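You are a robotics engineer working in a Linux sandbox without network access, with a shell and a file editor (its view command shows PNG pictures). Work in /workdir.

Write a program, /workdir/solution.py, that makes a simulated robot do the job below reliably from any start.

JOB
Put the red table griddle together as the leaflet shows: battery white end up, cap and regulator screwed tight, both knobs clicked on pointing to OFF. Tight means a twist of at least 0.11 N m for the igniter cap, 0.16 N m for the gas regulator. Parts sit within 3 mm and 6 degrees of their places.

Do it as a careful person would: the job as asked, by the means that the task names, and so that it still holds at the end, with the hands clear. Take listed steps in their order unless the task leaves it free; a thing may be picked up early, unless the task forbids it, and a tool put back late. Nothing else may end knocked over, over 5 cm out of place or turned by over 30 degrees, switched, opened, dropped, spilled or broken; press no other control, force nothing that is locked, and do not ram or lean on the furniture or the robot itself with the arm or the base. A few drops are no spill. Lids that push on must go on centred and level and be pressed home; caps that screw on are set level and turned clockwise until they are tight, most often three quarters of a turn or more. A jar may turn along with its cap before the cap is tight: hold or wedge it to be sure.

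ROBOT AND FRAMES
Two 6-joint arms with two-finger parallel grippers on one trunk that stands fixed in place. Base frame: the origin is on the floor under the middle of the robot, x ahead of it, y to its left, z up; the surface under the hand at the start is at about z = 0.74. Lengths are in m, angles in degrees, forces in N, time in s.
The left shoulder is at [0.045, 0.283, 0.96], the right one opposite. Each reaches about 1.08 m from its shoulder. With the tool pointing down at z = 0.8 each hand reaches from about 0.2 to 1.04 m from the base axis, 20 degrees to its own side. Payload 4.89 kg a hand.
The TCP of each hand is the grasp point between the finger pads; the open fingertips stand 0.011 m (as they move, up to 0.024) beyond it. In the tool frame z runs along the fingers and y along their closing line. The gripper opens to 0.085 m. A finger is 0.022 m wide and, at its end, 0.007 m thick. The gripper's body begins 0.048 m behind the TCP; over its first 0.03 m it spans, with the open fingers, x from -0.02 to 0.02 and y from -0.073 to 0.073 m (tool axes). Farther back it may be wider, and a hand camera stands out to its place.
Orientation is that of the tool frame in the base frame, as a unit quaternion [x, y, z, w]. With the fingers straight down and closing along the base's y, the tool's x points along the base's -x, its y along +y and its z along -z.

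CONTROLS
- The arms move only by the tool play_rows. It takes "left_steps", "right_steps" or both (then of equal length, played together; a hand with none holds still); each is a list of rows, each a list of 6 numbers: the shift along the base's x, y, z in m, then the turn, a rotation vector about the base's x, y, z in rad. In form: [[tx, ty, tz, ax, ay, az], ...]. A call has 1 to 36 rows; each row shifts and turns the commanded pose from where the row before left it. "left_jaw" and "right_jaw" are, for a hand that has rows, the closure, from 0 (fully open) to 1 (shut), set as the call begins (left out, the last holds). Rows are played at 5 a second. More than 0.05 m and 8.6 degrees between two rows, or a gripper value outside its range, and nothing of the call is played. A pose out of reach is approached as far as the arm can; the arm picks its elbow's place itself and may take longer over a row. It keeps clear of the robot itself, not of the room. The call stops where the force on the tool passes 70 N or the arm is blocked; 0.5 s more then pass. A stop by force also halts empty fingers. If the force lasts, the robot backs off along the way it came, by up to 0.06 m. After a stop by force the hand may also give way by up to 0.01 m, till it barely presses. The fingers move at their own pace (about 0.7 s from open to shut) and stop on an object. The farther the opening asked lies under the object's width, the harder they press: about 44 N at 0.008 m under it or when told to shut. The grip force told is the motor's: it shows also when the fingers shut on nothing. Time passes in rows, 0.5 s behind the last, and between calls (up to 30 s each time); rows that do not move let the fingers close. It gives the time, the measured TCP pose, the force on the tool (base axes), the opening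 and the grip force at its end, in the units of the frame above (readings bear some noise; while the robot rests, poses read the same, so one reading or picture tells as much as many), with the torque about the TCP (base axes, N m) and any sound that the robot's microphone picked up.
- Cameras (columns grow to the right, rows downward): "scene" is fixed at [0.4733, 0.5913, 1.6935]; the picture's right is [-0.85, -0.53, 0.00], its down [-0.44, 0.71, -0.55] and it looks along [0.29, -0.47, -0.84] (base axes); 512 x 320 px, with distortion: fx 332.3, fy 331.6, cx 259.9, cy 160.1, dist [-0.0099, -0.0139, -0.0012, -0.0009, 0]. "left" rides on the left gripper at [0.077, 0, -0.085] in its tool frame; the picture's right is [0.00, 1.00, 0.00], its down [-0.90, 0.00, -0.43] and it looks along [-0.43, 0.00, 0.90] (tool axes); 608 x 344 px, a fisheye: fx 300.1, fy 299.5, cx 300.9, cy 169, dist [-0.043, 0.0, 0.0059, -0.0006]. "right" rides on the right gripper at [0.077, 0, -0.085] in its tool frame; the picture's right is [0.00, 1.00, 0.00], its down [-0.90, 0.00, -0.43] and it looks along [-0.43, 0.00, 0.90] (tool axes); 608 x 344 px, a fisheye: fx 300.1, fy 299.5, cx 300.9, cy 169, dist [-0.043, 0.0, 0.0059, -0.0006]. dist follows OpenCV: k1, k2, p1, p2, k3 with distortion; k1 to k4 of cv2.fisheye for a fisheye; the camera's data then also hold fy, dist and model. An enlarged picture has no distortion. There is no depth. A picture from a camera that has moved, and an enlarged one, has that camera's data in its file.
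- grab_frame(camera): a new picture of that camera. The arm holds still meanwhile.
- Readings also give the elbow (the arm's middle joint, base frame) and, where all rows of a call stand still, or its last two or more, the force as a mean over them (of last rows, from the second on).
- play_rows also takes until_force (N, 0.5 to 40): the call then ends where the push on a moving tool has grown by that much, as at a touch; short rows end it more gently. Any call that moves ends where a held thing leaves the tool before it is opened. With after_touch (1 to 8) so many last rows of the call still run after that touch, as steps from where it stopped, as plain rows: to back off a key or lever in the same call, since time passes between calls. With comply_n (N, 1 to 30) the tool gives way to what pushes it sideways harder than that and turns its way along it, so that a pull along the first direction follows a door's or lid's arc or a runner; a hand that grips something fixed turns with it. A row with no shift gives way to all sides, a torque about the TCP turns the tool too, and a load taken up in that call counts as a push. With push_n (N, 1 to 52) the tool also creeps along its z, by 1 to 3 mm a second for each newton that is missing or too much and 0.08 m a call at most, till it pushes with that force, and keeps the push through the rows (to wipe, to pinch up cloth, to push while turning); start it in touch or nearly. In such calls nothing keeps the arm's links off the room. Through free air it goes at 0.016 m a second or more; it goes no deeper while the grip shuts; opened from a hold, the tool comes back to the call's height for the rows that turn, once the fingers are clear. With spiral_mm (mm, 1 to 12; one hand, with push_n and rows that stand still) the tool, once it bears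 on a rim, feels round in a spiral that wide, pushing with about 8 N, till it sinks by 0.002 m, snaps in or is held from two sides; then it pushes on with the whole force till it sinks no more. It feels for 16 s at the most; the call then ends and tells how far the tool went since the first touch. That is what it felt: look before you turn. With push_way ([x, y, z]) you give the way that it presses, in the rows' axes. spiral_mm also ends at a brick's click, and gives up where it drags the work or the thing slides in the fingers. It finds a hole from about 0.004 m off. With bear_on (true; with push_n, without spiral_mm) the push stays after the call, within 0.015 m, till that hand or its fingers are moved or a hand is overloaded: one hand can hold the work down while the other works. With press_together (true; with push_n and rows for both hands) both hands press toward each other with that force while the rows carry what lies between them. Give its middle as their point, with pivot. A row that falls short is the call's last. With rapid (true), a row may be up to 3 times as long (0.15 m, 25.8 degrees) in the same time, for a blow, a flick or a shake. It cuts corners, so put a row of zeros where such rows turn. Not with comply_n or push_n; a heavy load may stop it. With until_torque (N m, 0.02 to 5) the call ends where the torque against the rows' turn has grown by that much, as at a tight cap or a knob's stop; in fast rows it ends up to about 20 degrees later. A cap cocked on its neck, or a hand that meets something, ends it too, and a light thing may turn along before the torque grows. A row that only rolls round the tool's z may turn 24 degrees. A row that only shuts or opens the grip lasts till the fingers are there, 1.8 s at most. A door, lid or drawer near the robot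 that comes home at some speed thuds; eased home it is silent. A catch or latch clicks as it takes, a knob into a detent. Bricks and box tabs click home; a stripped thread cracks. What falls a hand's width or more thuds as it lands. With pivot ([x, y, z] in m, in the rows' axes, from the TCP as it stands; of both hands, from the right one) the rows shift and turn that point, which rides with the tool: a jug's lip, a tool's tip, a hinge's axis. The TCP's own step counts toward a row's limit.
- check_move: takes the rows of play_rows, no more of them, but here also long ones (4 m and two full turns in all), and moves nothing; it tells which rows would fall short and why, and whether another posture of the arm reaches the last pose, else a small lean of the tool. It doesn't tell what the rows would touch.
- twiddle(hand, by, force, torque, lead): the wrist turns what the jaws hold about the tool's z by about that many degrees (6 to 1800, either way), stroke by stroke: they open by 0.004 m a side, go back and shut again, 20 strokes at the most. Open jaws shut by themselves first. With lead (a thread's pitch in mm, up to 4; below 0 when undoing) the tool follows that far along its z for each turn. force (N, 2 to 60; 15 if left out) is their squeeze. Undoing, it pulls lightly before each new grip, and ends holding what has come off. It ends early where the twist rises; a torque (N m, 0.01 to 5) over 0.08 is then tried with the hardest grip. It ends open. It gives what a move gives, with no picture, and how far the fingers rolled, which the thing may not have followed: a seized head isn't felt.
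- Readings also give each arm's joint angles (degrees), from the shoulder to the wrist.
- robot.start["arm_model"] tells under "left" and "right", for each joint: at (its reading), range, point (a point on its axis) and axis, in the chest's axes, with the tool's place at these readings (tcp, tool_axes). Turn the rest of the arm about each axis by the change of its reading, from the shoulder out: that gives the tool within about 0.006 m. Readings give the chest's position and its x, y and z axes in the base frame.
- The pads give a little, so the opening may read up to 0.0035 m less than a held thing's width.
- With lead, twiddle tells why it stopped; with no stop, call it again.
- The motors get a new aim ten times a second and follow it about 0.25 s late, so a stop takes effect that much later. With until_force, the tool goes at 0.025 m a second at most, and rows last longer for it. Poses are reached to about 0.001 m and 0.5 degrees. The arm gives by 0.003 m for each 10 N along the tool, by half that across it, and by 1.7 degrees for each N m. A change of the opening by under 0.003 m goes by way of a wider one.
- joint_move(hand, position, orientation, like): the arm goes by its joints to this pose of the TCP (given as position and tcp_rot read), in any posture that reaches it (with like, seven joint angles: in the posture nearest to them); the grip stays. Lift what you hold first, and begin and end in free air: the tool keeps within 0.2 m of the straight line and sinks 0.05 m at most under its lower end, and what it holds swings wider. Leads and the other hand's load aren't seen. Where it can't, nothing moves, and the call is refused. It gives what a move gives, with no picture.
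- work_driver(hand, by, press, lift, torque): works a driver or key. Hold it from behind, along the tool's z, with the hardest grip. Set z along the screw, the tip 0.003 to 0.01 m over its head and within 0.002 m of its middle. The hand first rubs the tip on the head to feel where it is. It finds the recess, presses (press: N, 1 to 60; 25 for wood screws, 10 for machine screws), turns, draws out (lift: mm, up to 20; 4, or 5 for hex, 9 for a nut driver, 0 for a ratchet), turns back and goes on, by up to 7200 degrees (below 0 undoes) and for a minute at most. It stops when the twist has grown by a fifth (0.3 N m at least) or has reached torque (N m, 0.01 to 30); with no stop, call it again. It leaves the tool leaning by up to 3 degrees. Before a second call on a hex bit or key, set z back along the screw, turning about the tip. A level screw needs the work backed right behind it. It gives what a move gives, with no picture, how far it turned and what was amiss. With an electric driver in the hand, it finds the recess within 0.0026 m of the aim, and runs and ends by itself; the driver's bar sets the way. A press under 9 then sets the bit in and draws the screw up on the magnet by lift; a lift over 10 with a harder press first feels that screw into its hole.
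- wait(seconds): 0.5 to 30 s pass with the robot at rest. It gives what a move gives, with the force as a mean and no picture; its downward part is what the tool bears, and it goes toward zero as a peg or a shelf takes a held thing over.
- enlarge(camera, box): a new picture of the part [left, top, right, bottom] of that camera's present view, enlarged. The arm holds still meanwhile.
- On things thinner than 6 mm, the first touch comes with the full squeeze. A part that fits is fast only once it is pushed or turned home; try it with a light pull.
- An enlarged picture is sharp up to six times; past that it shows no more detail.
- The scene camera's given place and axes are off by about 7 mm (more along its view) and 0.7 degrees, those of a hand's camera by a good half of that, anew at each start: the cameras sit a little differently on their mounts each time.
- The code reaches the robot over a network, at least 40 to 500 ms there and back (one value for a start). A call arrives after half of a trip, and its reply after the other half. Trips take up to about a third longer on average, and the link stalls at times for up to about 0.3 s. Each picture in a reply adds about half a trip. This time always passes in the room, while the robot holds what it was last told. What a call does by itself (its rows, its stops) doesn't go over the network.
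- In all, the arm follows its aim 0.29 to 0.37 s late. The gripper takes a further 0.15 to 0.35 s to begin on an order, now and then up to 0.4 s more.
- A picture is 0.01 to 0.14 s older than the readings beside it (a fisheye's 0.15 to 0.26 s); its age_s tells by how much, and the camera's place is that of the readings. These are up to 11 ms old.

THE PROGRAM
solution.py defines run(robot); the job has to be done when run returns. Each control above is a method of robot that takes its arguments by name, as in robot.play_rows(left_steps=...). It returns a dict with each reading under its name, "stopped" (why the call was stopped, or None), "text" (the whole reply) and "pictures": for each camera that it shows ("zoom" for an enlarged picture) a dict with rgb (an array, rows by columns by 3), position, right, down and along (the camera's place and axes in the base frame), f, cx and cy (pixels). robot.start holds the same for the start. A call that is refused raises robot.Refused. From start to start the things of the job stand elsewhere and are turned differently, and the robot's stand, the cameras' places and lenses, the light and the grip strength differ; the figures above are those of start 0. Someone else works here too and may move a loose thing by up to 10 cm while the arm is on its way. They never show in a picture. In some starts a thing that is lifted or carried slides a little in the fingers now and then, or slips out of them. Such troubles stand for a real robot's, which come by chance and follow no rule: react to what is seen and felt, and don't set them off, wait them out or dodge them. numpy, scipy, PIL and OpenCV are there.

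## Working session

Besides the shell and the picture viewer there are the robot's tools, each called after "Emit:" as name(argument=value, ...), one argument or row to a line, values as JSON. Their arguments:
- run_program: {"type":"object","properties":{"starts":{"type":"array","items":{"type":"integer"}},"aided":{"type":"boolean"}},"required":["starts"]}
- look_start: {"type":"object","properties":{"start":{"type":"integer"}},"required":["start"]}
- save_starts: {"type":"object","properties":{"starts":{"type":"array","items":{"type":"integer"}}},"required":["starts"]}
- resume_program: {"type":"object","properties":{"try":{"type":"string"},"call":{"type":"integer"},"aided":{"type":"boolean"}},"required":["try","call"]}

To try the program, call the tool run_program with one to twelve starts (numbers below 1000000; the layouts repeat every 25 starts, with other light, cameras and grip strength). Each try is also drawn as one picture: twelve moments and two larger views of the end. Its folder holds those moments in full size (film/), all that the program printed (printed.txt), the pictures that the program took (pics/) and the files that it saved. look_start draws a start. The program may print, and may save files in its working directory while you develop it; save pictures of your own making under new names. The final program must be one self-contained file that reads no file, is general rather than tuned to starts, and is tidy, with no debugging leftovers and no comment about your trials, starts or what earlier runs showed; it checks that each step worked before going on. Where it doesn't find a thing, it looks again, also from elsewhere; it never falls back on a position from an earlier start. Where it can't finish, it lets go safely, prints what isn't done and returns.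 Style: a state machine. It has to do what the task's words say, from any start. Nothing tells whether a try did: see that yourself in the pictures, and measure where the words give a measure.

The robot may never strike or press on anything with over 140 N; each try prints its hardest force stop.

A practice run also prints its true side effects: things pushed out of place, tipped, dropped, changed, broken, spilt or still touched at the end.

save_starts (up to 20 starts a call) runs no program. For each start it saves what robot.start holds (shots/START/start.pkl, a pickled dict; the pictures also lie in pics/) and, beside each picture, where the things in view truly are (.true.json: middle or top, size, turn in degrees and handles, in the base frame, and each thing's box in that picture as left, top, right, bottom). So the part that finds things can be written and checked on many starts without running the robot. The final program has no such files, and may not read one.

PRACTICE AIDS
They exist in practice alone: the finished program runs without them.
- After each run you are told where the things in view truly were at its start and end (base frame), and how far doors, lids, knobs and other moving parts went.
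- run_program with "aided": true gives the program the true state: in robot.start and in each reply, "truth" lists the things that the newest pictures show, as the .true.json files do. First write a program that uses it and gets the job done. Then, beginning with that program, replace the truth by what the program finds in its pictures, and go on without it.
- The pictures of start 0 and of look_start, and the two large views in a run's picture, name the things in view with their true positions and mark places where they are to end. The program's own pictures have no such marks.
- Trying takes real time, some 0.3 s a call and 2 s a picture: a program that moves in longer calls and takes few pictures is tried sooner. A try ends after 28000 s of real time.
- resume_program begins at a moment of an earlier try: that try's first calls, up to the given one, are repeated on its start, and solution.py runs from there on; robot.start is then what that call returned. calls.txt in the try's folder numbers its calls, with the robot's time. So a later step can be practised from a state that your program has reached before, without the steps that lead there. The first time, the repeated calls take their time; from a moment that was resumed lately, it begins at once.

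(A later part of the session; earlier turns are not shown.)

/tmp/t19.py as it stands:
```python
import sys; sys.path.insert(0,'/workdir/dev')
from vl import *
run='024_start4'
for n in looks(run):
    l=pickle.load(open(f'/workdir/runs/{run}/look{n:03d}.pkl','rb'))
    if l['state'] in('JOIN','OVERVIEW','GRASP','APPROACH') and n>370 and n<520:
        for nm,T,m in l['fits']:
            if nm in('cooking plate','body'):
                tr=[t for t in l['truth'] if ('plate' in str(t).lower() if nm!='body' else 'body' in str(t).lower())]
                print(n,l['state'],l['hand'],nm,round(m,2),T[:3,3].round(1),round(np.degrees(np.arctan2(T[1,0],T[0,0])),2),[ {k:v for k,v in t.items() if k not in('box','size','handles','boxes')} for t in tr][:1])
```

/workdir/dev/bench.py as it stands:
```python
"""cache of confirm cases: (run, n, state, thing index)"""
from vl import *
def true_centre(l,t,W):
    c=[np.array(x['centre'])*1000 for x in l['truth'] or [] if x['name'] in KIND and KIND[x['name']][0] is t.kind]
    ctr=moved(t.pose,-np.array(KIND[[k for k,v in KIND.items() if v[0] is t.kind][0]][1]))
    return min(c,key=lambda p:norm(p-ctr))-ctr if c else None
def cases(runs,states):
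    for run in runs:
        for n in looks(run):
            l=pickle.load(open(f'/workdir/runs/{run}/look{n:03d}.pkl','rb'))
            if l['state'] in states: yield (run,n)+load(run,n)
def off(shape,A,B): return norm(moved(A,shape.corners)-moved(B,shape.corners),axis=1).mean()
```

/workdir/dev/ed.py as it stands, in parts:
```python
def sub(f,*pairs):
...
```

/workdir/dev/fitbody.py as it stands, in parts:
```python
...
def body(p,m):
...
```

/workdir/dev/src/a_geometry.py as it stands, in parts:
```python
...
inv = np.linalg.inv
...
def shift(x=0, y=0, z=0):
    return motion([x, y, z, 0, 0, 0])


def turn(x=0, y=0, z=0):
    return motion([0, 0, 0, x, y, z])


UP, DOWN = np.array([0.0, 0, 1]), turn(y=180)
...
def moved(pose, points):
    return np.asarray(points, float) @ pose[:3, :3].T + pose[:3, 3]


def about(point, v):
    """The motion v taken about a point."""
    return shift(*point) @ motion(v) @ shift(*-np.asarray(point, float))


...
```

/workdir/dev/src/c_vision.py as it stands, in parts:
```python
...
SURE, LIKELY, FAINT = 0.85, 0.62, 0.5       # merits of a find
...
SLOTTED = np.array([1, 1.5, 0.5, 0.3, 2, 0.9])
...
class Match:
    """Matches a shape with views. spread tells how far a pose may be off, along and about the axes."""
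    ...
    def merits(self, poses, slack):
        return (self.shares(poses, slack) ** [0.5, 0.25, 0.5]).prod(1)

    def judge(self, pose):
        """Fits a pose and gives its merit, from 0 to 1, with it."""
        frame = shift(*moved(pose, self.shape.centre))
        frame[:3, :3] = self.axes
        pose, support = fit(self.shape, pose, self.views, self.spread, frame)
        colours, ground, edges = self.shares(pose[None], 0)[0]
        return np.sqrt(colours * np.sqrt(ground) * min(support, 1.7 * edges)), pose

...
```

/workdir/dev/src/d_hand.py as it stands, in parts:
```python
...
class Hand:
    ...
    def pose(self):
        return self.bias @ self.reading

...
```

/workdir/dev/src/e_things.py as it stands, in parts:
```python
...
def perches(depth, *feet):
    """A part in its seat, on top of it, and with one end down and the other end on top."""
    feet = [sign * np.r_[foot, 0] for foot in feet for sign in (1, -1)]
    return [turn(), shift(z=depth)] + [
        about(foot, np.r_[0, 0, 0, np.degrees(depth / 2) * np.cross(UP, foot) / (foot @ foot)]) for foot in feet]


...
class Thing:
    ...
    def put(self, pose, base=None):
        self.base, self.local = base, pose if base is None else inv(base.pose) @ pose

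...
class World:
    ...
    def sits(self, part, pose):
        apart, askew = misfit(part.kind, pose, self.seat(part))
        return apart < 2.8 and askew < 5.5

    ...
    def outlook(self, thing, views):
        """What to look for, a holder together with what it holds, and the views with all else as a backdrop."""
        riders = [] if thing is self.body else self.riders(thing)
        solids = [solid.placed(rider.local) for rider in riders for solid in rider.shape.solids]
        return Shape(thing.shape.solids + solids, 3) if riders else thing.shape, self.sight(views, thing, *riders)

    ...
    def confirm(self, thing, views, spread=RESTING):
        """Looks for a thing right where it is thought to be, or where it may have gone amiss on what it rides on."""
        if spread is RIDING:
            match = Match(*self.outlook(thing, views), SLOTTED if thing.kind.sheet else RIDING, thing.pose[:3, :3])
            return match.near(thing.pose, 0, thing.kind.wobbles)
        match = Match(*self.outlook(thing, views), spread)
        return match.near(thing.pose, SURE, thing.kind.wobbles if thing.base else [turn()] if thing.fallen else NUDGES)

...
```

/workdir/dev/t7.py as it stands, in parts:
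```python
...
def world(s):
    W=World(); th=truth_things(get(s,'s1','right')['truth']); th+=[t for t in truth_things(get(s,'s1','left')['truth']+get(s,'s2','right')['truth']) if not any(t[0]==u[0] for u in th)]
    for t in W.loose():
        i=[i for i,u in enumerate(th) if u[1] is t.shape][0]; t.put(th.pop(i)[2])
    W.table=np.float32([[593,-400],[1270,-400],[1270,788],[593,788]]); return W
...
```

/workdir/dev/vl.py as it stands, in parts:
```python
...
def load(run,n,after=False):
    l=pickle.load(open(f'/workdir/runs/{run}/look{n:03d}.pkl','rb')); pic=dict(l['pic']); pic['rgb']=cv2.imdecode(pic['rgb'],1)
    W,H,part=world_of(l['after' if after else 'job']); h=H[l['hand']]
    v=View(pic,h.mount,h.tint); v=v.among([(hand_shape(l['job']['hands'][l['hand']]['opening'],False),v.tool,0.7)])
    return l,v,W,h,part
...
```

```bash
cd /workdir/dev; sed -n 301,600p src/g_job.py; cat build.py; cat wrap.py
```

```text
        hand.settle(tool, 1.3)
        if pick.hold.flat:
            hand.move(tool @ shift(z=12), step=2, until_force=3)
        hand.set_jaws(0)
        self.feel_hold()
        if self.sled:
            return State.SLIDE
        if self.plan.purpose is Purpose.BRACE:
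            return State.JOIN
        self.take(hand, pick)
        hand.pair(self.helper)
        self.taken_from, self.gazed = pick.pose if part.shape.lowest(pick.pose) < TABLE_TOP + 10 else None, None
        return State.CARRY

    def join(self):
        """While one hand keeps its hold, the other comes over the part's far side."""
        self.helper, self.plan = self.hand, self.plan.then
        self.hand = self.plan.pick.hand
        self.look_from_above(110, 0)
        self.plan.pick.pose = self.part.pose
        return State.GRASP

    def take(self, hand, stance):
        """Notes the part as held. The pads have centred it and, unless the other hand has it too, turned it to their faces."""
        off = inv(hand.pose) @ stance.tool
        if self.helper:
            self.part.put(shift(*-off[1, 3] * hand.pose[:3, 1]) @ stance.pose, hand)
        else:
            self.part.put(hand.pose @ shift(off[0, 3], 0, off[2, 3]) @ inv(stance.hold.tool), hand)

    def slide(self):
        hand, sled, start = self.hand, self.sled, self.hand.pose
        hand.move(shift(*self.way) @ start, step=5, until_force=35)
        self.world.push(sled, (hand.pose - start)[:2, 3])
        self.let_go()
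        self.refind(sled, [hand.look()])
        return State.CHOOSE

    # ---- putting it in its place

    def goal_tool(self):
        """The tool's pose with the part at its goal."""
        goal = self.plan.put.pose
        if self.plan.purpose is Purpose.SEAT:
            seats = self.world.seat(self.part) @ np.array(self.part.kind.same)
            goal = seats[norm(seats - goal, axis=1)[:, :3].sum(1).argmin()]
        return goal @ inv(self.part.local)

    def carry(self):
        over = {Purpose.SEAT: self.part.kind.entry + 15, Purpose.STAGE: 15, Purpose.PASS: 0}
        self.travel(raised(self.goal_tool(), over[self.plan.purpose]))
        self.feel_hold()
        return State.AIM

    def aim(self):
        """Measures how the part sits in the fingers and, in the same picture, where its seat is."""
        hand, part, world, views = self.hand, self.part, self.world, [self.hand.look()]
        if self.helper:     # the plate hides its seat, so the pictures only correct the hands' readings
            self.helper.look()
            return State.SEAT
        if self.plan.purpose is Purpose.SEAT:
            self.refind(world.body, views)
        merit, pose = world.confirm_held(part, views)
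        if merit < FAINT:
            raise Trouble(f'the {part.kind.name} is not made out in the fingers')
        part.put(pointed(part.kind, pose, views), hand)
        if self.plan.purpose is Purpose.PASS:
            return State.HAND_OVER
        tool = raised(self.goal_tool(), part.kind.rest * (self.plan.purpose is Purpose.SEAT))
        if world.gap(hand_shape(self.plan.put.hold.width), tool, part) < -2.5:
            raise Trouble(f'the {part.kind.name} has slid too far in the fingers')
        return State.SEAT

    def hand_over(self):
        """The other hand comes from its side and grips the part; only then does this one let go."""
        giver, plan = self.hand, self.plan
        take = replace(plan.then.pick, pose=self.part.pose @ inv(plan.put.pose) @ plan.then.pick.pose)
        taker, ready = take.hand, take.tool @ shift(z=-80)
        taker.go(ready, opening=take.hold.width + take.spare)
        if taker.move(take.tool, step=5, until_force=5):
            taker.settle(take.tool, 1.3)
            taker.set_jaws(0)
        if not taker.holds(take.hold.width):
            taker.set_jaws(take.hold.width + take.spare)
            taker.go(ready, taker.home, step=25)
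            giver.set_jaws(0)
            raise Trouble(f'the {taker.side} hand did not get hold of the {self.part.kind.name}')
        giver.set_jaws(plan.put.hold.width + plan.put.spare)
        self.take(taker, take)
        self.plan, self.taken_from = plan.then, None
        try:
            giver.go(giver.pose @ shift(z=-80), giver.home, step=25)
        finally:
            self.hand = taker
        return State.CARRY

    def seat(self):
        """Lowers the part onto its seat or the table; where it bears too high, it feels round for the way in."""
        hand, kind, goal = self.hand, self.part.kind, self.goal_tool()
        seating = self.plan.purpose is Purpose.SEAT
        entry, rest, slop = (kind.entry, kind.rest, kind.slop) if seating else (2, 0, 6)
        hand.go(raised(goal, max(hand.pose[2, 3] - goal[2, 3], entry + 4)), step=25)
        if hand.move(raised(goal, entry + 3), step=5, until_force=6):
            hand.settle(raised(goal, entry + 3), 0.45 if seating else 3)
            hand.move(raised(goal, rest - (0 if seating and kind is BATTERY else 3)), step=2, until_force=kind.touch)
            self.feel_hold()
            if seating and kind.spiral:
                hand.feel_round(kind.touch, kind.spiral, raised(goal, slop))
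            elif seating and hand.height_over(goal) > rest + slop:
                hand.bear_down(8, spiral_mm=3)
        self.feel_hold()
        if hand.height_over(goal) > rest + slop and not self.clicked():
            return State.RETRY
        return State.CLICK if seating and kind.clicks else State.RELEASE

    def clicked(self):
        return self.sounds[-1:] == ['snap']

    def click(self):
        """Pushes a little harder each time, till the part is heard to click on; keeps pushing, as a pull loosens it."""
        for push in (8, 12, 16):
            if not self.clicked():
                self.hand.bear_down(push)
        self.hand.move(raised(self.hand.pose, -2.5))
        return State.RELEASE if self.clicked() else State.RETRY

    def retry(self):
        """Lifts a part that has not gone home, to aim anew."""
        hand, kind = self.hand, self.part.kind
        hand.go(raised(hand.pose, max(10, self.goal_tool()[2, 3] + kind.entry + 15 - hand.pose[2, 3])), step=10)
        self.feel_hold()
        self.tries += 1
        if self.tries > 3:
            raise Trouble(f'the {kind.name} does not go home')
        return State.AIM

    def let_go(self):
        """Opens the fingers a little and rises to where the camera sees the part."""
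        hand = self.hand
        hand.set_jaws(hand.opening + 10)
        clear = self.part.points()[:, 2].max() + 30 - hand.pose[2, 3]
        hand.go(withdrawn(hand.pose, max(clear, 10)), step=12)
        hand.go(raised(hand.pose, 28), opening=60)

    def release(self):
        part, world, self.focus = self.part, self.world, self.part.centre
        if self.plan.purpose is Purpose.STAGE:
            world.place(part, self.plan.put.pose)
            self.let_go()
            return State.CHOOSE
        part.put(world.seat(part), world.body)
        if part.kind.lead:
            return State.SCREW
        self.dismiss()
        self.let_go()
        return State.CHECK

    def straddle(self):
        """Brings the open fingers upright round a part that sits on its thread; gives that stance."""
        part, hold = self.part, self.part.kind.plain_holds[0]
        poses = raised(part.pose, part.kind.rest) @ np.array(ROUND)
        options = [stance for hand in self.hands.values() for stance in stances(hand, hold, poses, lift=False)]
        if not options:
            raise Trouble(f'no hand reaches the {part.kind.name} from above')
        stance = min(options, key=lambda stance: (stance.hand is not self.hand,
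                                                  abs(heading(stance.tool) - heading(self.plan.put.tool))))
        hand = stance.hand
        self.use(hand)
        if norm((stance.tool - hand.pose)[:3, 3]) > 25:
            self.travel(raised(stance.tool, 70), hold.width + 10)
        hand.set_jaws(hold.width + 10)
        hand.go(stance.tool, step=10)
        hand.settle(stance.tool, 0.7)
        return stance

    def screw(self):
        """Screws the part on till it is tight. One that binds early or never is not on its thread."""
        hand, part, kind = self.straddle().hand, self.part, self.part.kind
        for _ in range(3):
            part.rolled += hand.screw(1080, torque=kind.twist, lead=kind.lead)
            tight = 'torque asked for' in hand.text
            if tight or part.rolled > 2500:
                break
        self.let_go()
        if tight and part.rolled > 540:
            return State.CHECK
        return State.UNSCREW

    def unscrew(self):
        """Takes the part off its thread, to set it anew."""
        part, stance = self.part, self.straddle()
        stance.hand.screw(-1800, lead=-part.kind.lead)
        part.rolled, self.taken_from = 0.0, None
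        part.put(stance.pose)
        if not stance.hand.holds(stance.hold.width):
            raise Trouble(f'the {part.kind.name} does not come off its thread')
        stance.hand.set_jaws(0)
        self.take(stance.hand, replace(stance, pose=stance.hand.pose @ inv(stance.hold.tool)))
        return State.RETRY

    def measure(self, views, spread):
        """Where the part is seen near its seat, or None."""
        self.refind(self.world.body, views)
        merit, pose = self.world.confirm(self.part, views, spread)
        return pointed(self.part.kind, pose, views) if merit > LIKELY else None

    def accept(self, pose):
        """Tells whether the part sits in its place. One that clicks on is done only if it was not heard to come loose."""
        part = self.part
        sits = pose is not None and self.world.sits(part, pose)
        part.done = sits and (self.clicked() or not part.kind.clicks)
        if sits and part.kind.clicks:
            self.sounds.clear()
        return sits

    def check(self):
        """Looks whether the part sits in its place; at a sheet, from the side."""
        hand, part = self.hand, self.part
        if part.kind.sheet:
            sides = [about(part.centre + 26 * UP, np.r_[0, 0, 0, lean * part.pose[:3, 1]]) @ hand.pose for lean in (-25, 25)]
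            hand.go(hand.drawn_in(min(sides, key=lambda pose: norm(pose[:3, 3] - hand.shoulder))), opening=85)
        views = self.body_views(-70) if part.kind.heavy else [hand.look()]
        return State.CHOOSE if self.accept(self.measure(views, RIDING)) else State.INSPECT

    def inspect(self):
        """Looks at a doubtful part from three sides."""
        part, self.focus = self.part, self.part.centre
        pose = self.measure(self.gaze_at(part.centre), TUMBLED)
        if self.accept(pose):
            return State.CHOOSE
        if part.kind.lead and pose is not None and misfit(part.kind, pose, part.pose)[0] < 12:
            return State.UNSCREW
        part.put(pose)
        if part.kind.clicks:
            self.sounds.clear()
        if pose is not None and self.world.possible(part, pose):
            return State.CHOOSE
        raise Trouble(f'the {part.kind.name} does not sit in its place')

    # ---- troubles and the end

    def resting_tool(self, part):
        """The tool's pose with the held part back where it was taken, or else on a free spot; None if there is none."""
        hand, shape = self.hand, hand_shape(round(self.hand.opening + 10))
        lowered = raised(part.pose, TABLE_TOP - min(part.shape.lowest(part.pose), shape.lowest(hand.pose)))
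        spots = [shift(*spot - part.centre[:2]) @ lowered for spot in self.world.free_spots(part)]
        tools = (pose @ inv(part.local) for pose in [self.taken_from] + spots * (not part.kind.heavy) if pose is not None)
        return next((tool for tool in tools if hand.reaches(tool) and self.world.gap(shape, tool, part) > -2), None)

    def set_down(self):
        """Frees the hands; what they still hold is lowered till it bears."""
        for part in self.world.riders(self.hand):
            self.focus, lost = part.centre, 'left the tool' in self.hand.stopped
            hands = sorted({self.hand, self.helper or self.hand}, key=attrgetter('opening'))
            if lost or hands[0].opening < 1:
                part.put(None)
                if self.helper:
                    self.helper, self.hand = hands
                    self.dismiss()
                    if self.hand.opening > 1:
                        self.hand.move(raised(self.hand.pose, TABLE_TOP + 45 - self.hand.pose[2, 3]), step=3, until_force=5)
                continue
            hand, tool = self.hand, self.resting_tool(part)
            if tool is not None and norm((tool - hand.pose)[:3, 3]) > 5 and self.troubles < 22:
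                self.travel(raised(tool, 25))
            hand.move(raised(hand.pose, TABLE_TOP - 5 - part.shape.lowest(part.pose)), step=3, until_force=7)
            self.focus = part.centre
            part.put(part.pose)
        self.dismiss()
        self.back_off()

    def recover(self):
        self.set_down()
        return State.LOOK_AROUND if self.world.surveyed else State.SURVEY

    def park(self):
        self.set_down()
        self.travel(self.hand.home)
        return State.DONE


def run(robot):
    Job(robot).run()
"""build.py final | build.py dev [stop-expression] [run-folder call [state]]"""
import glob,sys,pickle
s=''.join(open(f).read() for f in sorted(glob.glob('/workdir/dev/src/[a-h]_*.py')))
if sys.argv[1]=='dev':
    stop=sys.argv[2] if len(sys.argv)>2 and sys.argv[2] else '()'; R=None
    if len(sys.argv)>4:
        L=[x for x in pickle.load(open(f'/workdir/runs/{sys.argv[3]}/states.pkl','rb')) if x['call']==int(sys.argv[4]) and (len(sys.argv)<6 or x['state']==sys.argv[5])]
        R=L[0]; print('resume',R['state'],R['call'])
    s+=open('/workdir/dev/wrap.py').read()+f'\nRESUME={R!r}\ndef STOP(job,px): return {stop}\n'
open('/workdir/solution.py','w').write(s); compile(s,'solution.py','exec'); print(len(s.split('\n')),'lines')


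# ======================= development wrapper (not part of the final program)
import pickle, base64, time, sys, traceback
np.set_printoptions(suppress=True, linewidth=200)
def _v(T): return None if T is None else np.round(np.r_[T[:3,3],rotvec(T)],1)
class _Proxy:
    def __init__(s, r, n): s._r=r; s.n=n; s.start=r.start; s.Refused=r.Refused; s.truth=None; s.pic=None; s.clock=0
    def __getattr__(s, name):
        f=getattr(s._r,name)
        def call(**k):
            s.n+=1; r=f(**k); s.truth=r.get('truth') or s.truth; s.clock=r.get('clock',s.clock)
            if name in('enlarge','grab_frame'):
                s.pic=list(r['pictures'].values())[0]; return r
            h=k.get('hand') or ('left' if 'left_steps' in k else 'right')
            t=[l[:150] for l in r['text'].split('\n') if not l.startswith(('left_','right_','chest','clock','left joints','right joints'))]
            o={a:(round(b,2) if isinstance(b,float) else b) for a,b in k.items() if not a.endswith('_steps') and a!='hand'}
            if 'left_steps' in k and 'right_steps' in k: t.append(f"R p={np.round(np.array(r['right_position'])*1000,1)} F={r['right_wrist_force']} w={r['right_gripper_width']*1000:.1f}")
            _log(f"   #{s.n} t={r['clock']:.0f} {h[0]} {name[:4]} n={len(k.get(h+'_steps',[]))} {o or ''} p={np.round(np.array(r[h+'_position'])*1000,1)} F={r[h+'_wrist_force']} w={r[h+'_gripper_width']*1000:.1f} g={r[h+'_gripper_force']} {t or ''}")
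            return r
        return call
_LOG=open('log.txt','w')
def _log(*a): print(*a,file=_LOG,flush=True)
def _dplan(p,kind):
    st=lambda s: dict(vars(s),hand=s.hand.side,hold=[i for i,h in enumerate(kind.holds) if h is s.hold][0])
    try: return p and dict(purpose=p.purpose.name,pick=st(p.pick),put=st(p.put),then=_dplan(p.then,kind))
    except IndexError: return None
def _lplan(d,kind,H):
    st=lambda s: Stance(**dict(s,hand=H[s['hand']],hold=kind.holds[s['hold']]))
    return d and Plan(Purpose[d['purpose']],st(d['pick']),st(d['put']),_lplan(d['then'],kind,H))
def _dump(job):
    W=job.world; H=job.hands
    ref=lambda b: None if b is None else b.side if isinstance(b,Hand) else W.things.index(b)
    return dict(things=[dict({k:v for k,v in vars(t).items() if k not in('kind','shape','seat')},base=ref(t.base)) for t in W.things],table=W.table,clutter=W.clutter,surveyed=W.surveyed,
        hands={h:{k:v for k,v in vars(x).items() if k not in('robot','sounds','partner')} for h,x in H.items()},helper=job.helper and job.helper.side,partner=bool(job.hand.partner),hand=job.hand.side,part=ref(job.part),sled=ref(job.sled),
        plan=job.part and _dplan(job.plan,job.part.kind),rest={k:v for k,v in vars(job).items() if k not in('robot','world','hands','hand','part','sled','plan','sounds','helper') and not callable(v)})
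def _load(d,robot):
    robot.start=dict(robot.start,**_START0) if robot else None
    job=Job(robot); W=job.world; H=job.hands
    ref=lambda b: None if b is None else H[b] if isinstance(b,str) else W.things[b]
    for t,x in zip(W.things,d['things']): vars(t).update(x,base=ref(x['base']))
    W.table,W.clutter,W.surveyed=d['table'],d['clutter'].reshape(-1,3),d['surveyed']
    for h,x in d['hands'].items(): vars(H[h]).update(x)
    job.hand=H[d['hand']]; job.part=ref(d['part']); job.sled=ref(d['sled']); vars(job).update(d['rest'])
    job.helper=H.get(d.get('helper')); job.hand.partner=job.helper if d.get('partner') else None
    job.plan=d['plan'] and _lplan(d['plan'],job.part.kind,H)
    return job
def _pack(x):
    if isinstance(x,np.ndarray): return ('ND',x.tolist(),str(x.dtype))
    if isinstance(x,np.generic): return x.item()
    if isinstance(x,dict): return {k:_pack(v) for k,v in x.items()}
    if isinstance(x,list): return [_pack(v) for v in x]
    return x
def _unpack(x):
    if isinstance(x,tuple) and x and x[0]=='ND': return np.array(x[1],x[2])
    if isinstance(x,dict): return {k:_unpack(v) for k,v in x.items()}
    if isinstance(x,list): return [_unpack(v) for v in x]
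    return x
def _st(s): return f"{s.hand.side[0]} w{s.hold.width}+{s.spare} c{s.cost:.1f} lean{angle(-s.tool[:3,2],UP):.0f} hd{heading(s.tool):.0f} at{s.tool[:3,3].round()}"
def _pl(p): return 'none' if p is None else f"{p.purpose.name} [{_st(p.pick)}] -> [{_st(p.put)}]"+(' then '+_pl(p.then) if p.then else '')
_START0={}
def run(robot):
    R=_unpack(RESUME); px=_Proxy(robot,R['call'] if R else 0)
    if R: _START0.update(R['start'])
    start0=R['start'] if R else {k:robot.start[k] for k in('arm_model','chest axes','chest position')}
    job=_load(R['job'],px) if R else Job(px); states=[]; looks=[]; W=job.world; cur=['']
    confirm0,hunt0,look0=World.confirm,World.hunt,Hand.look
    def logged(f0):
      def confirm(w,t,views,*a,**k):
        t0=time.process_time(); m,T=f0(w,t,views,*a,**k)
        _log(f"      confirm {t.kind.name} m={m:.2f} d={_v(inv(t.pose)@T)} at {T[:3,3].round()} {time.process_time()-t0:.1f}s")
        if looks: looks[-1]['fits'].append((t.kind.name,T,m))
        return m,T
      return confirm
    def hunt(w,t,views,tumbled):
        t0=time.process_time(); m,T=hunt0(w,t,views,tumbled)
        if m>.3 or tumbled: _log(f"      hunt{'T' if tumbled else ''} {t.kind.name} m={m:.2f} at {None if T is None else moved(T,t.shape.centre).round()} up {None if T is None else T[2,:3].round(2)} {time.process_time()-t0:.1f}s")
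        return m,T
    def look(hand):
        v=look0(hand); pic=dict(px.pic); pic['rgb']=cv2.imencode('.png',pic['rgb'])[1]
        looks.append(dict(n=px.n,state=cur[0],pic=pic,hand=hand.side,job=_dump(job),truth=px.truth,fits=[])); _log(f"   #{px.n} look {hand.side[0]}"); return v
    World.confirm,World.confirm_held,World.hunt,Hand.look=logged(confirm0),logged(World.confirm_held),hunt,look
    def traced(st,f):
        def g():
            if st.name in STOP(job,px): print('STOP at',st.name,px.n); return State.DONE
            cur[0]=st.name; states.append(dict(call=px.n,state=st.name,job=_dump(job),start=start0))
            _log(f"{st.name} #{px.n} {job.part and job.part.kind.name} {'slide '+job.sled.kind.name if job.sled else ''}")
            k=len(looks); plan=job.plan; t0=time.process_time()
            try: return f()
            except (Trouble,px.Refused) as e: _log('!!! TROUBLE',e); print('#',px.n,end=' '); raise
            except Exception: _log('!!! CRASH',traceback.format_exc()); raise
            finally:
                if job.plan is not plan and st.name=='APPROACH': _log('      plan',_pl(job.plan),f'{time.process_time()-t0:.1f}s')
                for l in looks[k:]: l['after']=_dump(job); pickle.dump(l,open(f"look{l['n']:03d}.pkl",'wb')); l['pic']=None
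                pickle.dump(_pack(states),open('states.pkl','wb'))
        return g
    if 'DROP' in STOP(job,px):
        # practice only: let a part fall on the way now and then, to exercise the recovery
        rng=np.random.default_rng(int(abs(px.start['left_position'][0])*1e4)+px.n); carry0=job.carry; dropped=[]
        def carry():
            h=job.hand; p=job.part
            if p.attempts>1 or p in dropped or job.plan.purpose is not Purpose.SEAT or rng.random()>DROP_P(p.kind): return carry0()
            dropped.append(p)
            got=[]; h.play=lambda rows,*a,**k: got.extend(rows); job.travel(raised(job.goal_tool(),p.kind.entry+15)); del h.play
            top=next((i for i,r in enumerate(got) if r==STILL),1); k=int(min(len(got)-1,top+rng.choice([-1,0,1,2,3,4,5,6,8,10]))); k=max(k,1)
            h.play(got[:k]); at=h.pose[:3,3].copy(); h.play(got[k:k+3],p.kind.width+3.5 if hasattr(p.kind,'width') else job.plan.pick.hold.width+3.5)
            h.play([STILL],job.plan.pick.hold.width+20); h.play([STILL]*2,0); _log('DROPPED',p.kind.name,at.round()); print('DROPPED',p.kind.name,px.n)
            job.feel_hold(); return State.AIM
        job.carry=carry
    only=[x for x in STOP(job,px) if isinstance(x,tuple) and x[0]=='ONLY']
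    if only:
        for i,p in enumerate(W.parts): p.done=i not in only[0][1:]
    if 'SKEW' in STOP(job,px):
        # practice only: aim the plate a little wrong, to exercise the feeling round
        aim0=job.aim; rng2=np.random.default_rng(int(abs(px.start['right_position'][0])*1e4))
        def aim():
            if job.helper and job.tries==0 and rng2.random()<.5:
                e=rng2.normal(0,1,3)*[1.2,1.2,.4]; _log('SKEW',e.round(2)); job.part.local=job.part.local@motion([e[0],e[1],0,0,0,e[2]])
            return aim0()
        job.aim=aim
    for st in State:
        if st is not State.DONE: setattr(job,st.name.lower(),traced(st,getattr(job,st.name.lower())))
    job.run(State[R['state']] if R else State.CALIBRATE)
    print('clock',px.clock,'calls',px.n,'cpu',round(time.process_time()))
def DROP_P(kind): return .3
```

```bash
cd /workdir/dev; cat t19.py; cat lib.py | head -60; cat vl.py; cat lg.py; ls /workdir/runs | tail -30
```

```text
"""CHECK / OVERVIEW / JOIN confirms offline"""
from bench import *
import collections
S=collections.defaultdict(list)
for run in sys.argv[1:]:
    L=[(n,pickle.load(open(f'/workdir/runs/{run}/look{n:03d}.pkl','rb'))['state']) for n in looks(run)]
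    for i,(n,st) in enumerate(L):
        if st not in('CHECK','OVERVIEW','JOIN') or i and L[i-1][1]==st and n-L[i-1][0]<=2: continue
        ns=[n]+([L[i+1][0]] if i+1<len(L) and L[i+1][1]==st and L[i+1][0]-n<=2 else [])
        X=[load(run,k) for k in ns]; l,v,W,h,p=X[-1]; views=[x[1] for x in X]
        if st=='JOIN':
            out=[]
            for mv in ([turn()],NUDGES):
                m,T=Match(*W.outlook(p,views),RESTING).near(p.pose,SURE,mv); out.append(f'{m:.2f} {vec(inv(p.pose)@T)[[0,1,2,5]].round(1)}')
            print(run,n,'JOIN',*out,flush=True); continue
        m0,_=Match(*W.outlook(W.body,views),RESTING).near(W.body.pose,SURE)
        m,T=W.confirm(W.body,views); S[st,'body'].append(m); S[st,'body0'].append(m0)
        if norm((T-_)[:3,3])>1: print(run,n,st,'body',f'{m0:.2f} {m:.2f}',vec(inv(_)@T).round(1))
        W.body.put(T)
        for t in [p] if st=='CHECK' else [t for t in W.riders(W.body) if not t.kind.clicks and not t.kind.lead and W.shows(views,t)]:
            m,T=W.confirm(t,views,RIDING); T=pointed(t.kind,T,views); a,b=misfit(t.kind,T,W.seat(t)); S[st,t.kind.name].append(m)
            if m<.66 or a>2 or b>4: print(run,n,st,t.kind.name,f'{m:.2f} {a:.1f} {b:.1f}',vec(inv(W.seat(t))@T).round(1),flush=True)
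print(' | '.join(f"{a[:4]} {b} {len(x)} {np.median(x):.2f}/{min(x):.2f}" for (a,b),x in sorted(S.items())))
import glob,pickle,json,time
from mont import mont
for _f in sorted(glob.glob('/workdir/dev/src/[a-h]_*.py')): exec(compile(open(_f).read(),_f,'exec'))
def data(s): return pickle.load(open(f'/workdir/runs/012_start{s}/data.pkl','rb'))
def get(s,name,h): return [d for d in data(s) if d['name']==name and d['hand']==h][0]
def draw(view,items,S=1.5,gain=1.4,sees=True):
    im=cv2.resize(np.clip(view.rgb[...,::-1]*gain,0,255).astype(np.uint8),None,fx=S,fy=S,interpolation=cv2.INTER_CUBIC)
    for shape,pose in items:
        if sees:
            P,uv,n=view.edge_points(shape,pose)
            if not len(P): continue
            o,g=view.nearest_edges(uv,n,2)
        else:
            uv=view.project(moved(pose,shape.points[shape.outline(pose,view.eye)])); o=g=np.zeros(len(uv))
        for u,oo,gg in zip(uv,o,g):
            if np.abs(u).max()<2000: cv2.circle(im,tuple((((u+.5)*S-.5)*16).astype(int)),14,(255,0,255) if gg<2.4 else (0,255,0) if abs(oo)<1 else (255,255,0),-1,cv2.LINE_AA,4)
    return im[::-1,::-1].copy()
def vec(T): return np.round(np.r_[T[:3,3],rotvec(T)],2)
np.set_printoptions(suppress=True,linewidth=200)
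KIND={'table griddle body':(BODY,(12,0,-41)),'burner tube':(BURNER,(0,0,-9)),'igniter battery':(BATTERY,(0,0,-25)),'short wind guard':(SHORT_GUARD,(0,0,-26)),'long wind guard':(LONG_GUARD,(0,0,-26)),'drip cup':(CUP,(0,0,-20)),'small cooking plate':(PLATE,(-11,0,-19)),'control knob':(KNOB,(0,0,-10)),'igniter cap':(CAP,(0,0,-10)),'gas regulator':(REGULATOR,(0,0,-25)),'battery holder':(HOLDER,(0,0,-10)),'guard block':(BLOCK,(0,0,-10))}
def truth_things(truth):
    return [(t['name'],KIND[t['name']][0].shape,shift(*np.array(t['centre'])*1000)@turn(z=t['yaw']+90)@shift(*KIND[t['name']][1])) for t in truth if t['name'] in KIND]
def refmount(s,h):
    x=pickle.load(open('/workdir/dev/ba3.pkl','rb'))[1][s,h]; return CAMERA@motion(np.r_[x[:3],np.degrees(x[3:6]*1e-3)])
def refview(s,n,h):
    d=get(s,n,h); v=View(d['pic'],refmount(s,h)); v.hiders=[(hand_shape(d['read'][h+'_gripper_width']*1000,False),v.tool,1.5)]; return v,d
"""vl.py run n [n ...] [-raw] [-s scale] : montage of looks with the model after the state drawn"""
from lib import *
import sys
class _R: start=pickle.load(open('/workdir/shots/0/start.pkl','rb'))
def world_of(d):
    W=World(); H={h:Hand(_R,h,[]) for h in('left','right')}
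    for h,x in d['hands'].items(): vars(H[h]).update(x)
    ref=lambda b: None if b is None else H[b] if isinstance(b,str) else W.things[b]
    for t,x in zip(W.things,d['things']): vars(t).update(x,base=ref(x['base']))
    W.table=d['table']; W.clutter=d.get('clutter',W.clutter); W.surveyed=d.get('surveyed',False); return W,H,ref(d['part'])
def load(run,n,after=False):
    l=pickle.load(open(f'/workdir/runs/{run}/look{n:03d}.pkl','rb')); pic=dict(l['pic']); pic['rgb']=cv2.imdecode(pic['rgb'],1)
    W,H,part=world_of(l['after' if after else 'job']); h=H[l['hand']]
    v=View(pic,h.mount,h.tint); v=v.among([(hand_shape(l['job']['hands'][l['hand']]['opening'],False),v.tool,0.7)])
    return l,v,W,h,part
def looks(run): return sorted(int(f[-7:-4]) for f in glob.glob(f'/workdir/runs/{run}/look*.pkl'))
def tile(ims,cols,out):
    h=max(i.shape[0] for i in ims); w=max(i.shape[1] for i in ims); rows=(len(ims)+cols-1)//cols
    M=np.zeros((h*rows,w*cols,3),np.uint8)
    for k,i in enumerate(ims): M[k//cols*h:k//cols*h+i.shape[0],k%cols*w:k%cols*w+i.shape[1]]=i
    cv2.imwrite(out,M)
if __name__=='__main__':
    a=sys.argv[1:]; raw='-raw' in a; a=[x for x in a if x!='-raw']; S=None
    if '-s' in a: i=a.index('-s'); S=float(a[i+1]); del a[i:i+2]
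    ims=[]; run=None; items=[]
    for x in a:
        if '_' in x: run=x
        else: items.append((run,int(x)))
    for run,n in items:
        l,v,W,h,part=load(run,n,True)
        its=[] if raw else [(t.shape,t.pose if t.base is not h else v.tool@t.local) for t in W.known()]
        cols=1 if len(items)==1 else 2 if len(items) in(2,4) else 3 if len(items)<10 else 4
        s=S or min(1500/cols,900)/v.size[0]; im=None
        base=draw(v,[],s,1.3)[::-1,::-1].copy()
        for sh,T in its:
            vv=v.among([(a_,b_,0.5) for a_,b_ in its if b_ is not T])
            P,uv,nn=vv.edge_points(sh,T)
            if not len(P): continue
            o,g=vv.nearest_edges(uv,nn,2)
            for u,oo,gg in list(zip(uv,o,g))[::2]: cv2.circle(base,tuple((((u+.5)*s-.5)*16).astype(int)),12,(255,0,255) if gg<2.4 else (0,255,0) if abs(oo)<1 else (255,255,0),-1,cv2.LINE_AA,4)
        im=base[::-1,::-1].copy(); cv2.putText(im,f"{run} {n} {l['state']}",(5,15),0,.5,(0,255,255),1); ims.append(im)
    tile(ims,cols,'/workdir/pics/v.png')
"""lg.py run [from [to]] : compact log"""
import sys,re
run=sys.argv[1]; a=int(sys.argv[2]) if len(sys.argv)>2 else 0; b=int(sys.argv[3]) if len(sys.argv)>3 else 99999; n=0
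for l in open(f'/workdir/runs/{run}/log.txt'):
    m=re.search(r'#(\d+)',l)
    if m: n=int(m[1])
    if not a<=n<=b: continue
    l=re.sub(r' +',' ',l.rstrip())
    l=re.sub(r"\{'(left|right)_jaw': ([\d.]+)\}",lambda m:f'jaw{85*(1-float(m[2])):.0f}',l)
    for x,y in(("'",""),(' play',''),('until_force: ','uf'),('[ ','['),(' ]',']'),(', ',' '),('-0. ','0 '),(' 0. ',' 0 '),('; the commanded pose is now the measured one',''),('stopped in row','row'),(' (right hand)',''),(' (left hand)',''),('push_way: [0 0 -1]',''),('the push on the tool grew by','push+')): l=l.replace(x,y)
    l=re.sub(r'F=\[(\S+) (\S+) (\S+)\]',lambda m:'F=[%.0f %.0f %.0f]'%tuple(map(float,m.groups())) if max(abs(float(x)) for x in m.groups())>1.8 else '',l)
    l=re.sub(r' g=0\.\d','',l); l=re.sub(r' t=\d+','',l); l=re.sub(r' +',' ',l)
    print(l[:260])
017_start36
018_start0
019_start2
020_start2
021_start2
022_start0
022_start1
022_start2
022_start3
023_start4
023_start5
023_start6
023_start7
024_start4
025_start10
025_start11
025_start27
025_start28
025_start4
025_start5
025_start8
025_start9
026_start50
026_start51
026_start52
026_start53
026_start55
026_start58
026_start59
026_start61
```

```bash
cd /workdir; cat runs/026_start50/printed.txt | tail -40; grep -n -A22 "^SEAT.*short guard" runs/026_start50/log.txt | cut -c1-260 | head -90
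```

```text
The griddle is put together.
clock 929.5 calls 331 cpu 287
431:SEAT #218 short guard 
432-   #219 t=682 l play n=1  p=[794.8 -70.7 902.1] F=[-0.1, -0.3, -0.9] w=2.8 g=20.6 
433-   #220 t=684 l play n=8 {'until_force': 6} p=[794.5 -69.4 864.9] F=[0.0, 0.2, -0.9] w=2.8 g=21.2 
434-   #221 t=685 l play n=1  p=[794.  -71.8 864.8] F=[0.2, 0.2, -0.3] w=2.8 g=21.0 
435-   #222 t=686 l play n=1  p=[795.1 -70.  866.1] F=[-0.9, -0.5, 0.0] w=2.8 g=21.5 
436-   #223 t=687 l play n=1  p=[794.4 -71.3 865.7] F=[0.5, -0.1, -0.7] w=2.8 g=21.1 
437-   #224 t=688 l play n=1  p=[793.4 -70.4 866. ] F=[0.0, 1.6, -0.2] w=2.8 g=21.0 
438-   #225 t=692 l play n=17 {'until_force': 4} p=[795.1 -70.4 836.5] F=[0.6, -1.3, 0.6] w=2.8 g=21.1 ["stopped in row 17 (left hand): the force on the tool changed by as much as was asked; the commanded pose now lies on the row's line, as far along as t"]
439-RELEASE #225 short guard 
440-   #226 t=694 l play n=1 {'left_jaw': 0.85} p=[795.1 -70.4 836.5] F=[-0.2, -0.2, -0.4] w=12.9 g=0.0 
441-   #227 t=696 l play n=2  p=[795.2 -69.1 855.4] F=[-0.1, -0.5, 1.0] w=12.9 g=0.0 
442-   #228 t=697 l play n=1 {'left_jaw': 0.29} p=[795.6 -69.6 883.1] F=[0.3, 0.6, -0.7] w=59.6 g=0.0 
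443-CHECK #228 short guard 
444-   #229 look l
445-      confirm body m=0.91 d=[-0.2 -0.3  0.1  0.  -0.   0. ] at [812.  77. 740.] 0.3s
446-      confirm short guard m=0.76 d=[-0.1 -0.5  0.1  0.3 -0.4  0.3] at [821. -69. 774.] 0.2s
447-CHOOSE #229 short guard 
448-APPROACH #229 short guard 
449-   #230 t=703 l play n=16 {'left_jaw': 0.29} p=[869.4 367.9 859. ] F=[0.3, 0.7, 0.1] w=59.6 g=0.0 
450-   #231 look l
451-      confirm guard block m=0.95 d=[ 0.1 -0.2  0.2 -0.  -0.   0.1] at [909. 365. 740.] 0.3s
452-      confirm short guard m=0.80 d=[-0.5  0.1  0.   1.7 -0.6 -0. ] at [869. 368. 746.] 0.2s
453-      plan SEAT [l w3+20 c1.3 lean0 hd-94 at[870. 368. 809.]] -> [l w3+9 c1.0 lean0 hd3 at[805. 222. 837.]] 1.0s
--
468:SEAT #237 short guard 
469-   #238 t=720 l play n=1  p=[805.2 221.6 899.5] F=[-0.7, 0.4, -0.7] w=2.7 g=21.0 
470-   #239 t=722 l play n=7 {'until_force': 6} p=[806.8 221.8 864.9] F=[-0.9, -0.1, -0.4] w=2.7 g=20.9 
471-   #240 t=723 l play n=1  p=[806.1 222.2 865.5] F=[0.1, -0.2, -1.1] w=2.7 g=21.2 
472-   #241 t=724 l play n=1  p=[805.3 222.5 865.5] F=[-0.5, -0.3, 0.2] w=2.7 g=21.4 
473-   #242 t=725 l play n=1  p=[805.6 221.5 865. ] F=[0.9, 0.3, -0.3] w=2.7 g=21.3 
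474-   #243 t=726 l play n=1  p=[806.1 222.4 864.7] F=[-0.9, 0.7, 0.3] w=2.7 g=20.8 
475-   #244 t=728 l play n=16 {'until_force': 4} p=[806.4 222.5 855.8] F=[0.4, 0.0, 0.9] w=2.7 g=21.5 ["stopped in row 7 (left hand): the force on the tool changed by as much as was asked; the commanded pose now lies on the row's line, as far along as th"]
476-   #245 t=731 l play n=4 {'push_n': 8, 'spiral_mm': 3, 'push_way': [0, 0, -1]} p=[804.1 221.9 846.1] F=[-0.9, -0.5, -0.4] w=2.7 g=21.1 ['the left tool went since the first touch: [-0.0022, -0.0005, -0.0083]', 'stopped in row 4 (left hand): it sank and bear
477-RETRY #245 short guard 
478-   #246 t=733 l play n=4  p=[804.6 221.5 877.2] F=[-0.3, -0.1, -0.3] w=2.7 g=20.4 
479-AIM #246 short guard 
480-   #247 look l
481-      confirm body m=0.89 d=[ 0.1 -0.2  0.1 -0.  -0.  -0. ] at [812.  76. 740.] 0.3s
482-      confirm short guard m=0.90 d=[ 0.1 -1.4 -0.9 -0.1 -0.2 -0. ] at [804. 222. 814.] 0.2s
483:SEAT #247 short guard 
484-   #248 t=736 l play n=1  p=[807.6 221.8 877.5] F=[0.4, 0.5, -0.7] w=2.7 g=20.9 
485-   #249 t=737 l play n=3 {'until_force': 6} p=[807.  221.9 865.8] F=[0.2, -0.7, -1.1] w=2.7 g=21.3 
486-   #250 t=740 l play n=16 {'until_force': 4} p=[806.  221.3 848. ] F=[-0.3, 0.6, 0.4] w=2.7 g=20.8 ["stopped in row 11 (left hand): the force on the tool changed by as much as was asked; the commanded pose now lies on the row's line, as far along as t"]
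487-   #251 t=757 l play n=4 {'push_n': 8, 'spiral_mm': 3, 'push_way': [0, 0, -1]} p=[803.7 219.9 845.1] F=[-2.7, 1.9, 7.2] w=3.3 g=21.5 ['the left tool went since the first touch: [-0.002, -0.0012, -0.0016]']
488-RELEASE #251 short guard 
489-   #252 t=759 l play n=1 {'left_jaw': 0.84} p=[803.7 220.2 845.2] F=[0.2, 0.7, -0.2] w=12.8 g=0.0 
490-   #253 t=760 l play n=1  p=[803.8 219.1 851.7] F=[-0.7, 0.4, 0.2] w=12.8 g=0.1 
491-   #254 t=762 l play n=1 {'left_jaw': 0.29} p=[804.2 219.1 879.6] F=[-0.4, -0.4, -0.3] w=59.6 g=0.0 
492-CHECK #254 short guard 
493-   #255 look l
494-      confirm body m=0.91 d=[-0.  -0.   0.2  0.  -0.  -0.1] at [812.  76. 740.] 0.4s
495-      confirm short guard m=0.80 d=[ 0.5 -0.1  0.  -0.1 -1.6 -0.6] at [805. 223. 774.] 0.2s
496-CHOOSE #255 short guard 
497-APPROACH #255 drip cup 
498-   #256 t=767 l play n=11  p=[ 539.8  560.6 1039. ] F=[-0.2, 1.0, -0.4] w=59.6 g=0.1 
499-   #257 t=771 r play n=14 {'right_jaw': 0.29} p=[ 997.6 -242.1  846.2] F=[0.3, 0.3, -0.1] w=60.4 g=0.0 
500-   #258 look r
501-      confirm drip cup m=0.91 d=[ 0.4 -0.3  0.1  0.  -0.   0. ] at [ 999. -215.  739.] 0.2s
502-      plan SEAT [r w3+20 c1.5 lean15 hd1 at[ 994. -239.  791.]] -> [r w3+9 c1.5 lean15 hd3 at[932. -45. 817.]] 0.8s
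503-APPROACH #258 drip cup 
504-      plan SEAT [r w3+20 c1.5 lean15 hd1 at[ 994. -240.  791.]] -> [r w3+9 c1.5 lean15 hd3 at[932. -45. 817.]] 0.2s
505-GRASP #258 drip cup 
```

```bash
cd /workdir/dev; cat > t20.py <<'E'
from bench import *
run='026_start50'
for ns in ([255],[279,281],[287,289]):
    try: X=[load(run,k) for k in ns]
    except Exception as e: print(ns,e); continue
    l,v,W,h,p=X[-1]; views=[x[1] for x in X]
    print([ (t['name'],t.get('centre'),t.get('yaw'),t.get('size'),{k:v for k,v in t.items() if k not in('name','centre','yaw','size','box','boxes')}) for t in l['truth'] if 'short' in t['name']])
    m,T=W.confirm(W.body,views); W.body.put(T); t=W.parts[9]
    M=Match(*W.outlook(t,views),SLOTTED,t.pose[:3,:3])
    print('seat',moved(t.pose,t.shape.centre).round(1))
    for i,w in enumerate(perches(21.3,(0,60))):
        P=t.pose@w; m,T=M.judge(P); print(ns,i,M.merits(P[None],1).round(2),round(m,2),vec(inv(t.pose)@T),moved(T,t.shape.centre).round(1))
E
OMP_NUM_THREADS=1 python t20.py; ls /workdir/runs/026_start50/look2[5-9]*; cat bench.py
```

```text
[('short wind guard', [0.805, 0.221, 0.811], 3.0, [0.12, 0.003, 0.052], {'tilt': 11, 'foot_top_z': [0.774, 0.848]}), ('short wind guard', [0.82, -0.069, 0.8], 3.0, [0.12, 0.003, 0.052], {'tilt': 0, 'foot_top_z': [0.774, 0.826]})]
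seat [804.7 222.  800. ]
[255] 0 [0.86] 0.81 [ 0.29 -0.03  0.02 -0.   -1.27 -0.48] [804.7 221.8 800. ]
[255] 1 [0.88] 0.92 [-0.14  0.1  21.3  -0.   -0.39 -0.42] [804.6 221.8 821.3]
[255] 2 [0.83] 0.89 [ -0.02   0.96  10.61 -10.17  -0.64  -0.37] [799.2 221.5 810.2]
[255] 3 [0.86] 0.82 [-0.31 -0.89 10.6  10.17 -0.06 -0.34] [810.2 222.  810.2]
[('short wind guard', [0.805, 0.221, 0.811], 3.0, [0.12, 0.003, 0.052], {'tilt': 11, 'foot_top_z': [0.774, 0.848]}), ('short wind guard', [0.82, -0.069, 0.8], 3.0, [0.12, 0.003, 0.052], {'tilt': 0, 'foot_top_z': [0.774, 0.826]})]
seat [804.8 221.6 799.4]
[279, 281] 0 [0.55] 0.48 [ 0.09  0.31  0.03 -0.    0.71 -0.01] [804.5 222.  799.5]
[279, 281] 1 [0.58] 0.49 [-0.11 -0.02 21.27  0.   -0.78 -0.09] [804.9 221.2 820.7]
[279, 281] 2 [0.65] 0.7 [  0.11   0.79  10.6  -10.17  -0.31  -0.18] [799.4 221.4 809.6]
[279, 281] 3 [0.53] 0.44 [ 0.02 -1.08 10.59 10.17 -0.17  0.12] [810.5 221.9 809.6]
[('short wind guard', [0.805, 0.221, 0.811], 3.0, [0.12, 0.003, 0.052], {'tilt': 11, 'foot_top_z': [0.774, 0.848]}), ('short wind guard', [0.82, -0.069, 0.8], 3.0, [0.12, 0.003, 0.052], {'tilt': 0, 'foot_top_z': [0.774, 0.826]})]
seat [804.1 222.  799.7]
[287, 289] 0 [0.03] 0.0 [0. 0. 0. 0. 0. 0.] [804.1 222.  799.7]
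[287, 289] 1 [0.02] 0.0 [ 0.   0.  21.3  0.   0.   0. ] [804.1 222.  821. ]
[287, 289] 2 [0.02] 0.0 [  0.     0.94  10.59 -10.17   0.    -0.  ] [798.6 221.7 809.8]
[287, 289] 3 [0.03] 0.02 [-0.   -0.95 10.59 10.17  0.   -0.  ] [809.6 222.3 809.9]
/workdir/runs/026_start50/look255.pkl
/workdir/runs/026_start50/look258.pkl
/workdir/runs/026_start50/look261.pkl
/workdir/runs/026_start50/look265.pkl
/workdir/runs/026_start50/look276.pkl
/workdir/runs/026_start50/look279.pkl
/workdir/runs/026_start50/look281.pkl
/workdir/runs/026_start50/look283.pkl
/workdir/runs/026_start50/look285.pkl
/workdir/runs/026_start50/look287.pkl
/workdir/runs/026_start50/look289.pkl
/workdir/runs/026_start50/look291.pkl
/workdir/runs/026_start50/look294.pkl
/workdir/runs/026_start50/look297.pkl
"""cache of confirm cases: (run, n, state, thing index)"""
from vl import *
def true_centre(l,t,W):
    c=[np.array(x['centre'])*1000 for x in l['truth'] or [] if x['name'] in KIND and KIND[x['name']][0] is t.kind]
    ctr=moved(t.pose,-np.array(KIND[[k for k,v in KIND.items() if v[0] is t.kind][0]][1]))
    return min(c,key=lambda p:norm(p-ctr))-ctr if c else None
def cases(runs,states):
    for run in runs:
        for n in looks(run):
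            l=pickle.load(open(f'/workdir/runs/{run}/look{n:03d}.pkl','rb'))
            if l['state'] in states: yield (run,n)+load(run,n)
def off(shape,A,B): return norm(moved(A,shape.corners)-moved(B,shape.corners),axis=1).mean()
```

```bash
cd /workdir/dev; cat ed.py; python - <<'E'
from ed import sub
sub('e',('''    feet = [sign * np.r_[foot, 0] for foot in feet for sign in (1, -1)]
    return [turn(), shift(z=depth)] + [
        about(foot, np.r_[0, 0, 0, np.degrees(depth / 2) * np.cross(UP, foot) / (foot @ foot)]) for foot in feet]
''','''    poses = [turn(), shift(z=depth)]
    for foot in (sign * np.r_[foot, 0] for foot in feet for sign in (1, -1)):
        slope = depth / 2 * foot / (foot @ foot)
        poses.append(about(foot, np.r_[-depth * slope, np.degrees(np.cross(UP, slope))]))
    return poses
'''))
sub('g',('part.done = merit > FAINT and world.sits(part, pose)','part.done = merit > LIKELY and world.sits(part, pose)'))
E
OMP_NUM_THREADS=1 python t20.py | grep -v "^\[("; OMP_NUM_THREADS=1 timeout 500 python t19.py 026_start50 026_start52 026_start53 026_start55 026_start58 026_start59 2>&1 | grep -v JOIN | cut -c1-600
```

```text
def sub(f,*pairs):
    f='/workdir/dev/src/'+{'a':'a_geometry','b':'b_shapes','c':'c_vision','d':'d_hand','e':'e_things','f':'f_plans','g':'g_job'}[f]+'.py' if len(f)==1 else f
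    s=open(f).read()
    for a,b in pairs:
        if isinstance(a,tuple):
            assert s.count(a[0])==1,(f,a,s.count(a[0])); i=s.index(a[0]); j=s.index(a[1],i) if a[1] else len(s); s=s[:i]+b+s[j:]
        else:
            assert s.count(a)==1,(f,a,s.count(a)); s=s.replace(a,b)
    open(f,'w').write(s)
seat [804.7 222.  800. ]
[255] 0 [0.86] 0.81 [ 0.29 -0.03  0.02 -0.   -1.27 -0.48] [804.7 221.8 800. ]
[255] 1 [0.88] 0.92 [-0.14  0.1  21.3  -0.   -0.39 -0.42] [804.6 221.8 821.3]
[255] 2 [0.84] 0.92 [ -0.08  -2.52  10.6  -10.17  -0.63  -0.34] [802.6 221.6 810.2]
[255] 3 [0.84] 0.81 [-0.33  2.86 10.6  10.17  0.   -0.32] [806.4 221.8 810.2]
seat [804.8 221.6 799.4]
[279, 281] 0 [0.55] 0.48 [ 0.09  0.31  0.03 -0.    0.71 -0.01] [804.5 222.  799.5]
[279, 281] 1 [0.58] 0.49 [-0.11 -0.02 21.27  0.   -0.78 -0.09] [804.9 221.2 820.7]
[279, 281] 2 [0.73] 0.76 [  0.07  -2.58  10.6  -10.16  -0.08  -0.18] [802.8 221.6 809.6]
[279, 281] 3 [0.53] 0.44 [-0.02  2.77 10.59 10.17 -0.03  0.08] [806.6 221.7 809.6]
seat [804.1 222.  799.7]
[287, 289] 0 [0.03] 0.0 [0. 0. 0. 0. 0. 0.] [804.1 222.  799.7]
[287, 289] 1 [0.02] 0.0 [ 0.   0.  21.3  0.   0.   0. ] [804.1 222.  821. ]
[287, 289] 2 [0.03] 0.0 [  0.    -2.84  10.59 -10.17   0.    -0.  ] [802.4 221.9 809.8]
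[287, 289] 3 [0.06] 0.0 [ 0.    2.84 10.59 10.17  0.   -0.  ] [805.9 222.1 809.9]
026_start50 279 OVERVIEW short guard 0.76 10.4 10.2 [  0.1  -2.6  10.6 -10.2  -0.1  -0.2]
026_start50 289 OVERVIEW short guard 0.53 0.9 2.0 [-0.  -0.1 -0.  -0.   2.   0. ]
026_start55 291 CHECK body 0.80 0.80 [ 0.   1.5  0.1  0.   0.  -0. ]
CHEC battery 6 0.89/0.87 | CHEC body 72 0.88/0.74 | CHEC body0 72 0.88/0.74 | CHEC burner tube 12 0.80/0.73 | CHEC cooking plate 6 0.81/0.77 | CHEC drip cup 6 0.90/0.87 | CHEC gas regulator 6 0.95/0.94 | CHEC igniter cap 6 0.97/0.95 | CHEC knob 12 0.82/0.79 | CHEC long guard 6 0.90/0.72 | CHEC short guard 12 0.83/0.73 | OVER body 9 0.84/0.78 | OVER body0 9 0.84/0.79 | OVER burner tube 18 0.80/0.74 | OVER drip cup 9 0.86/0.80 | OVER long guard 9 0.95/0.85 | OVER short guard 18 0.87/0.53
```

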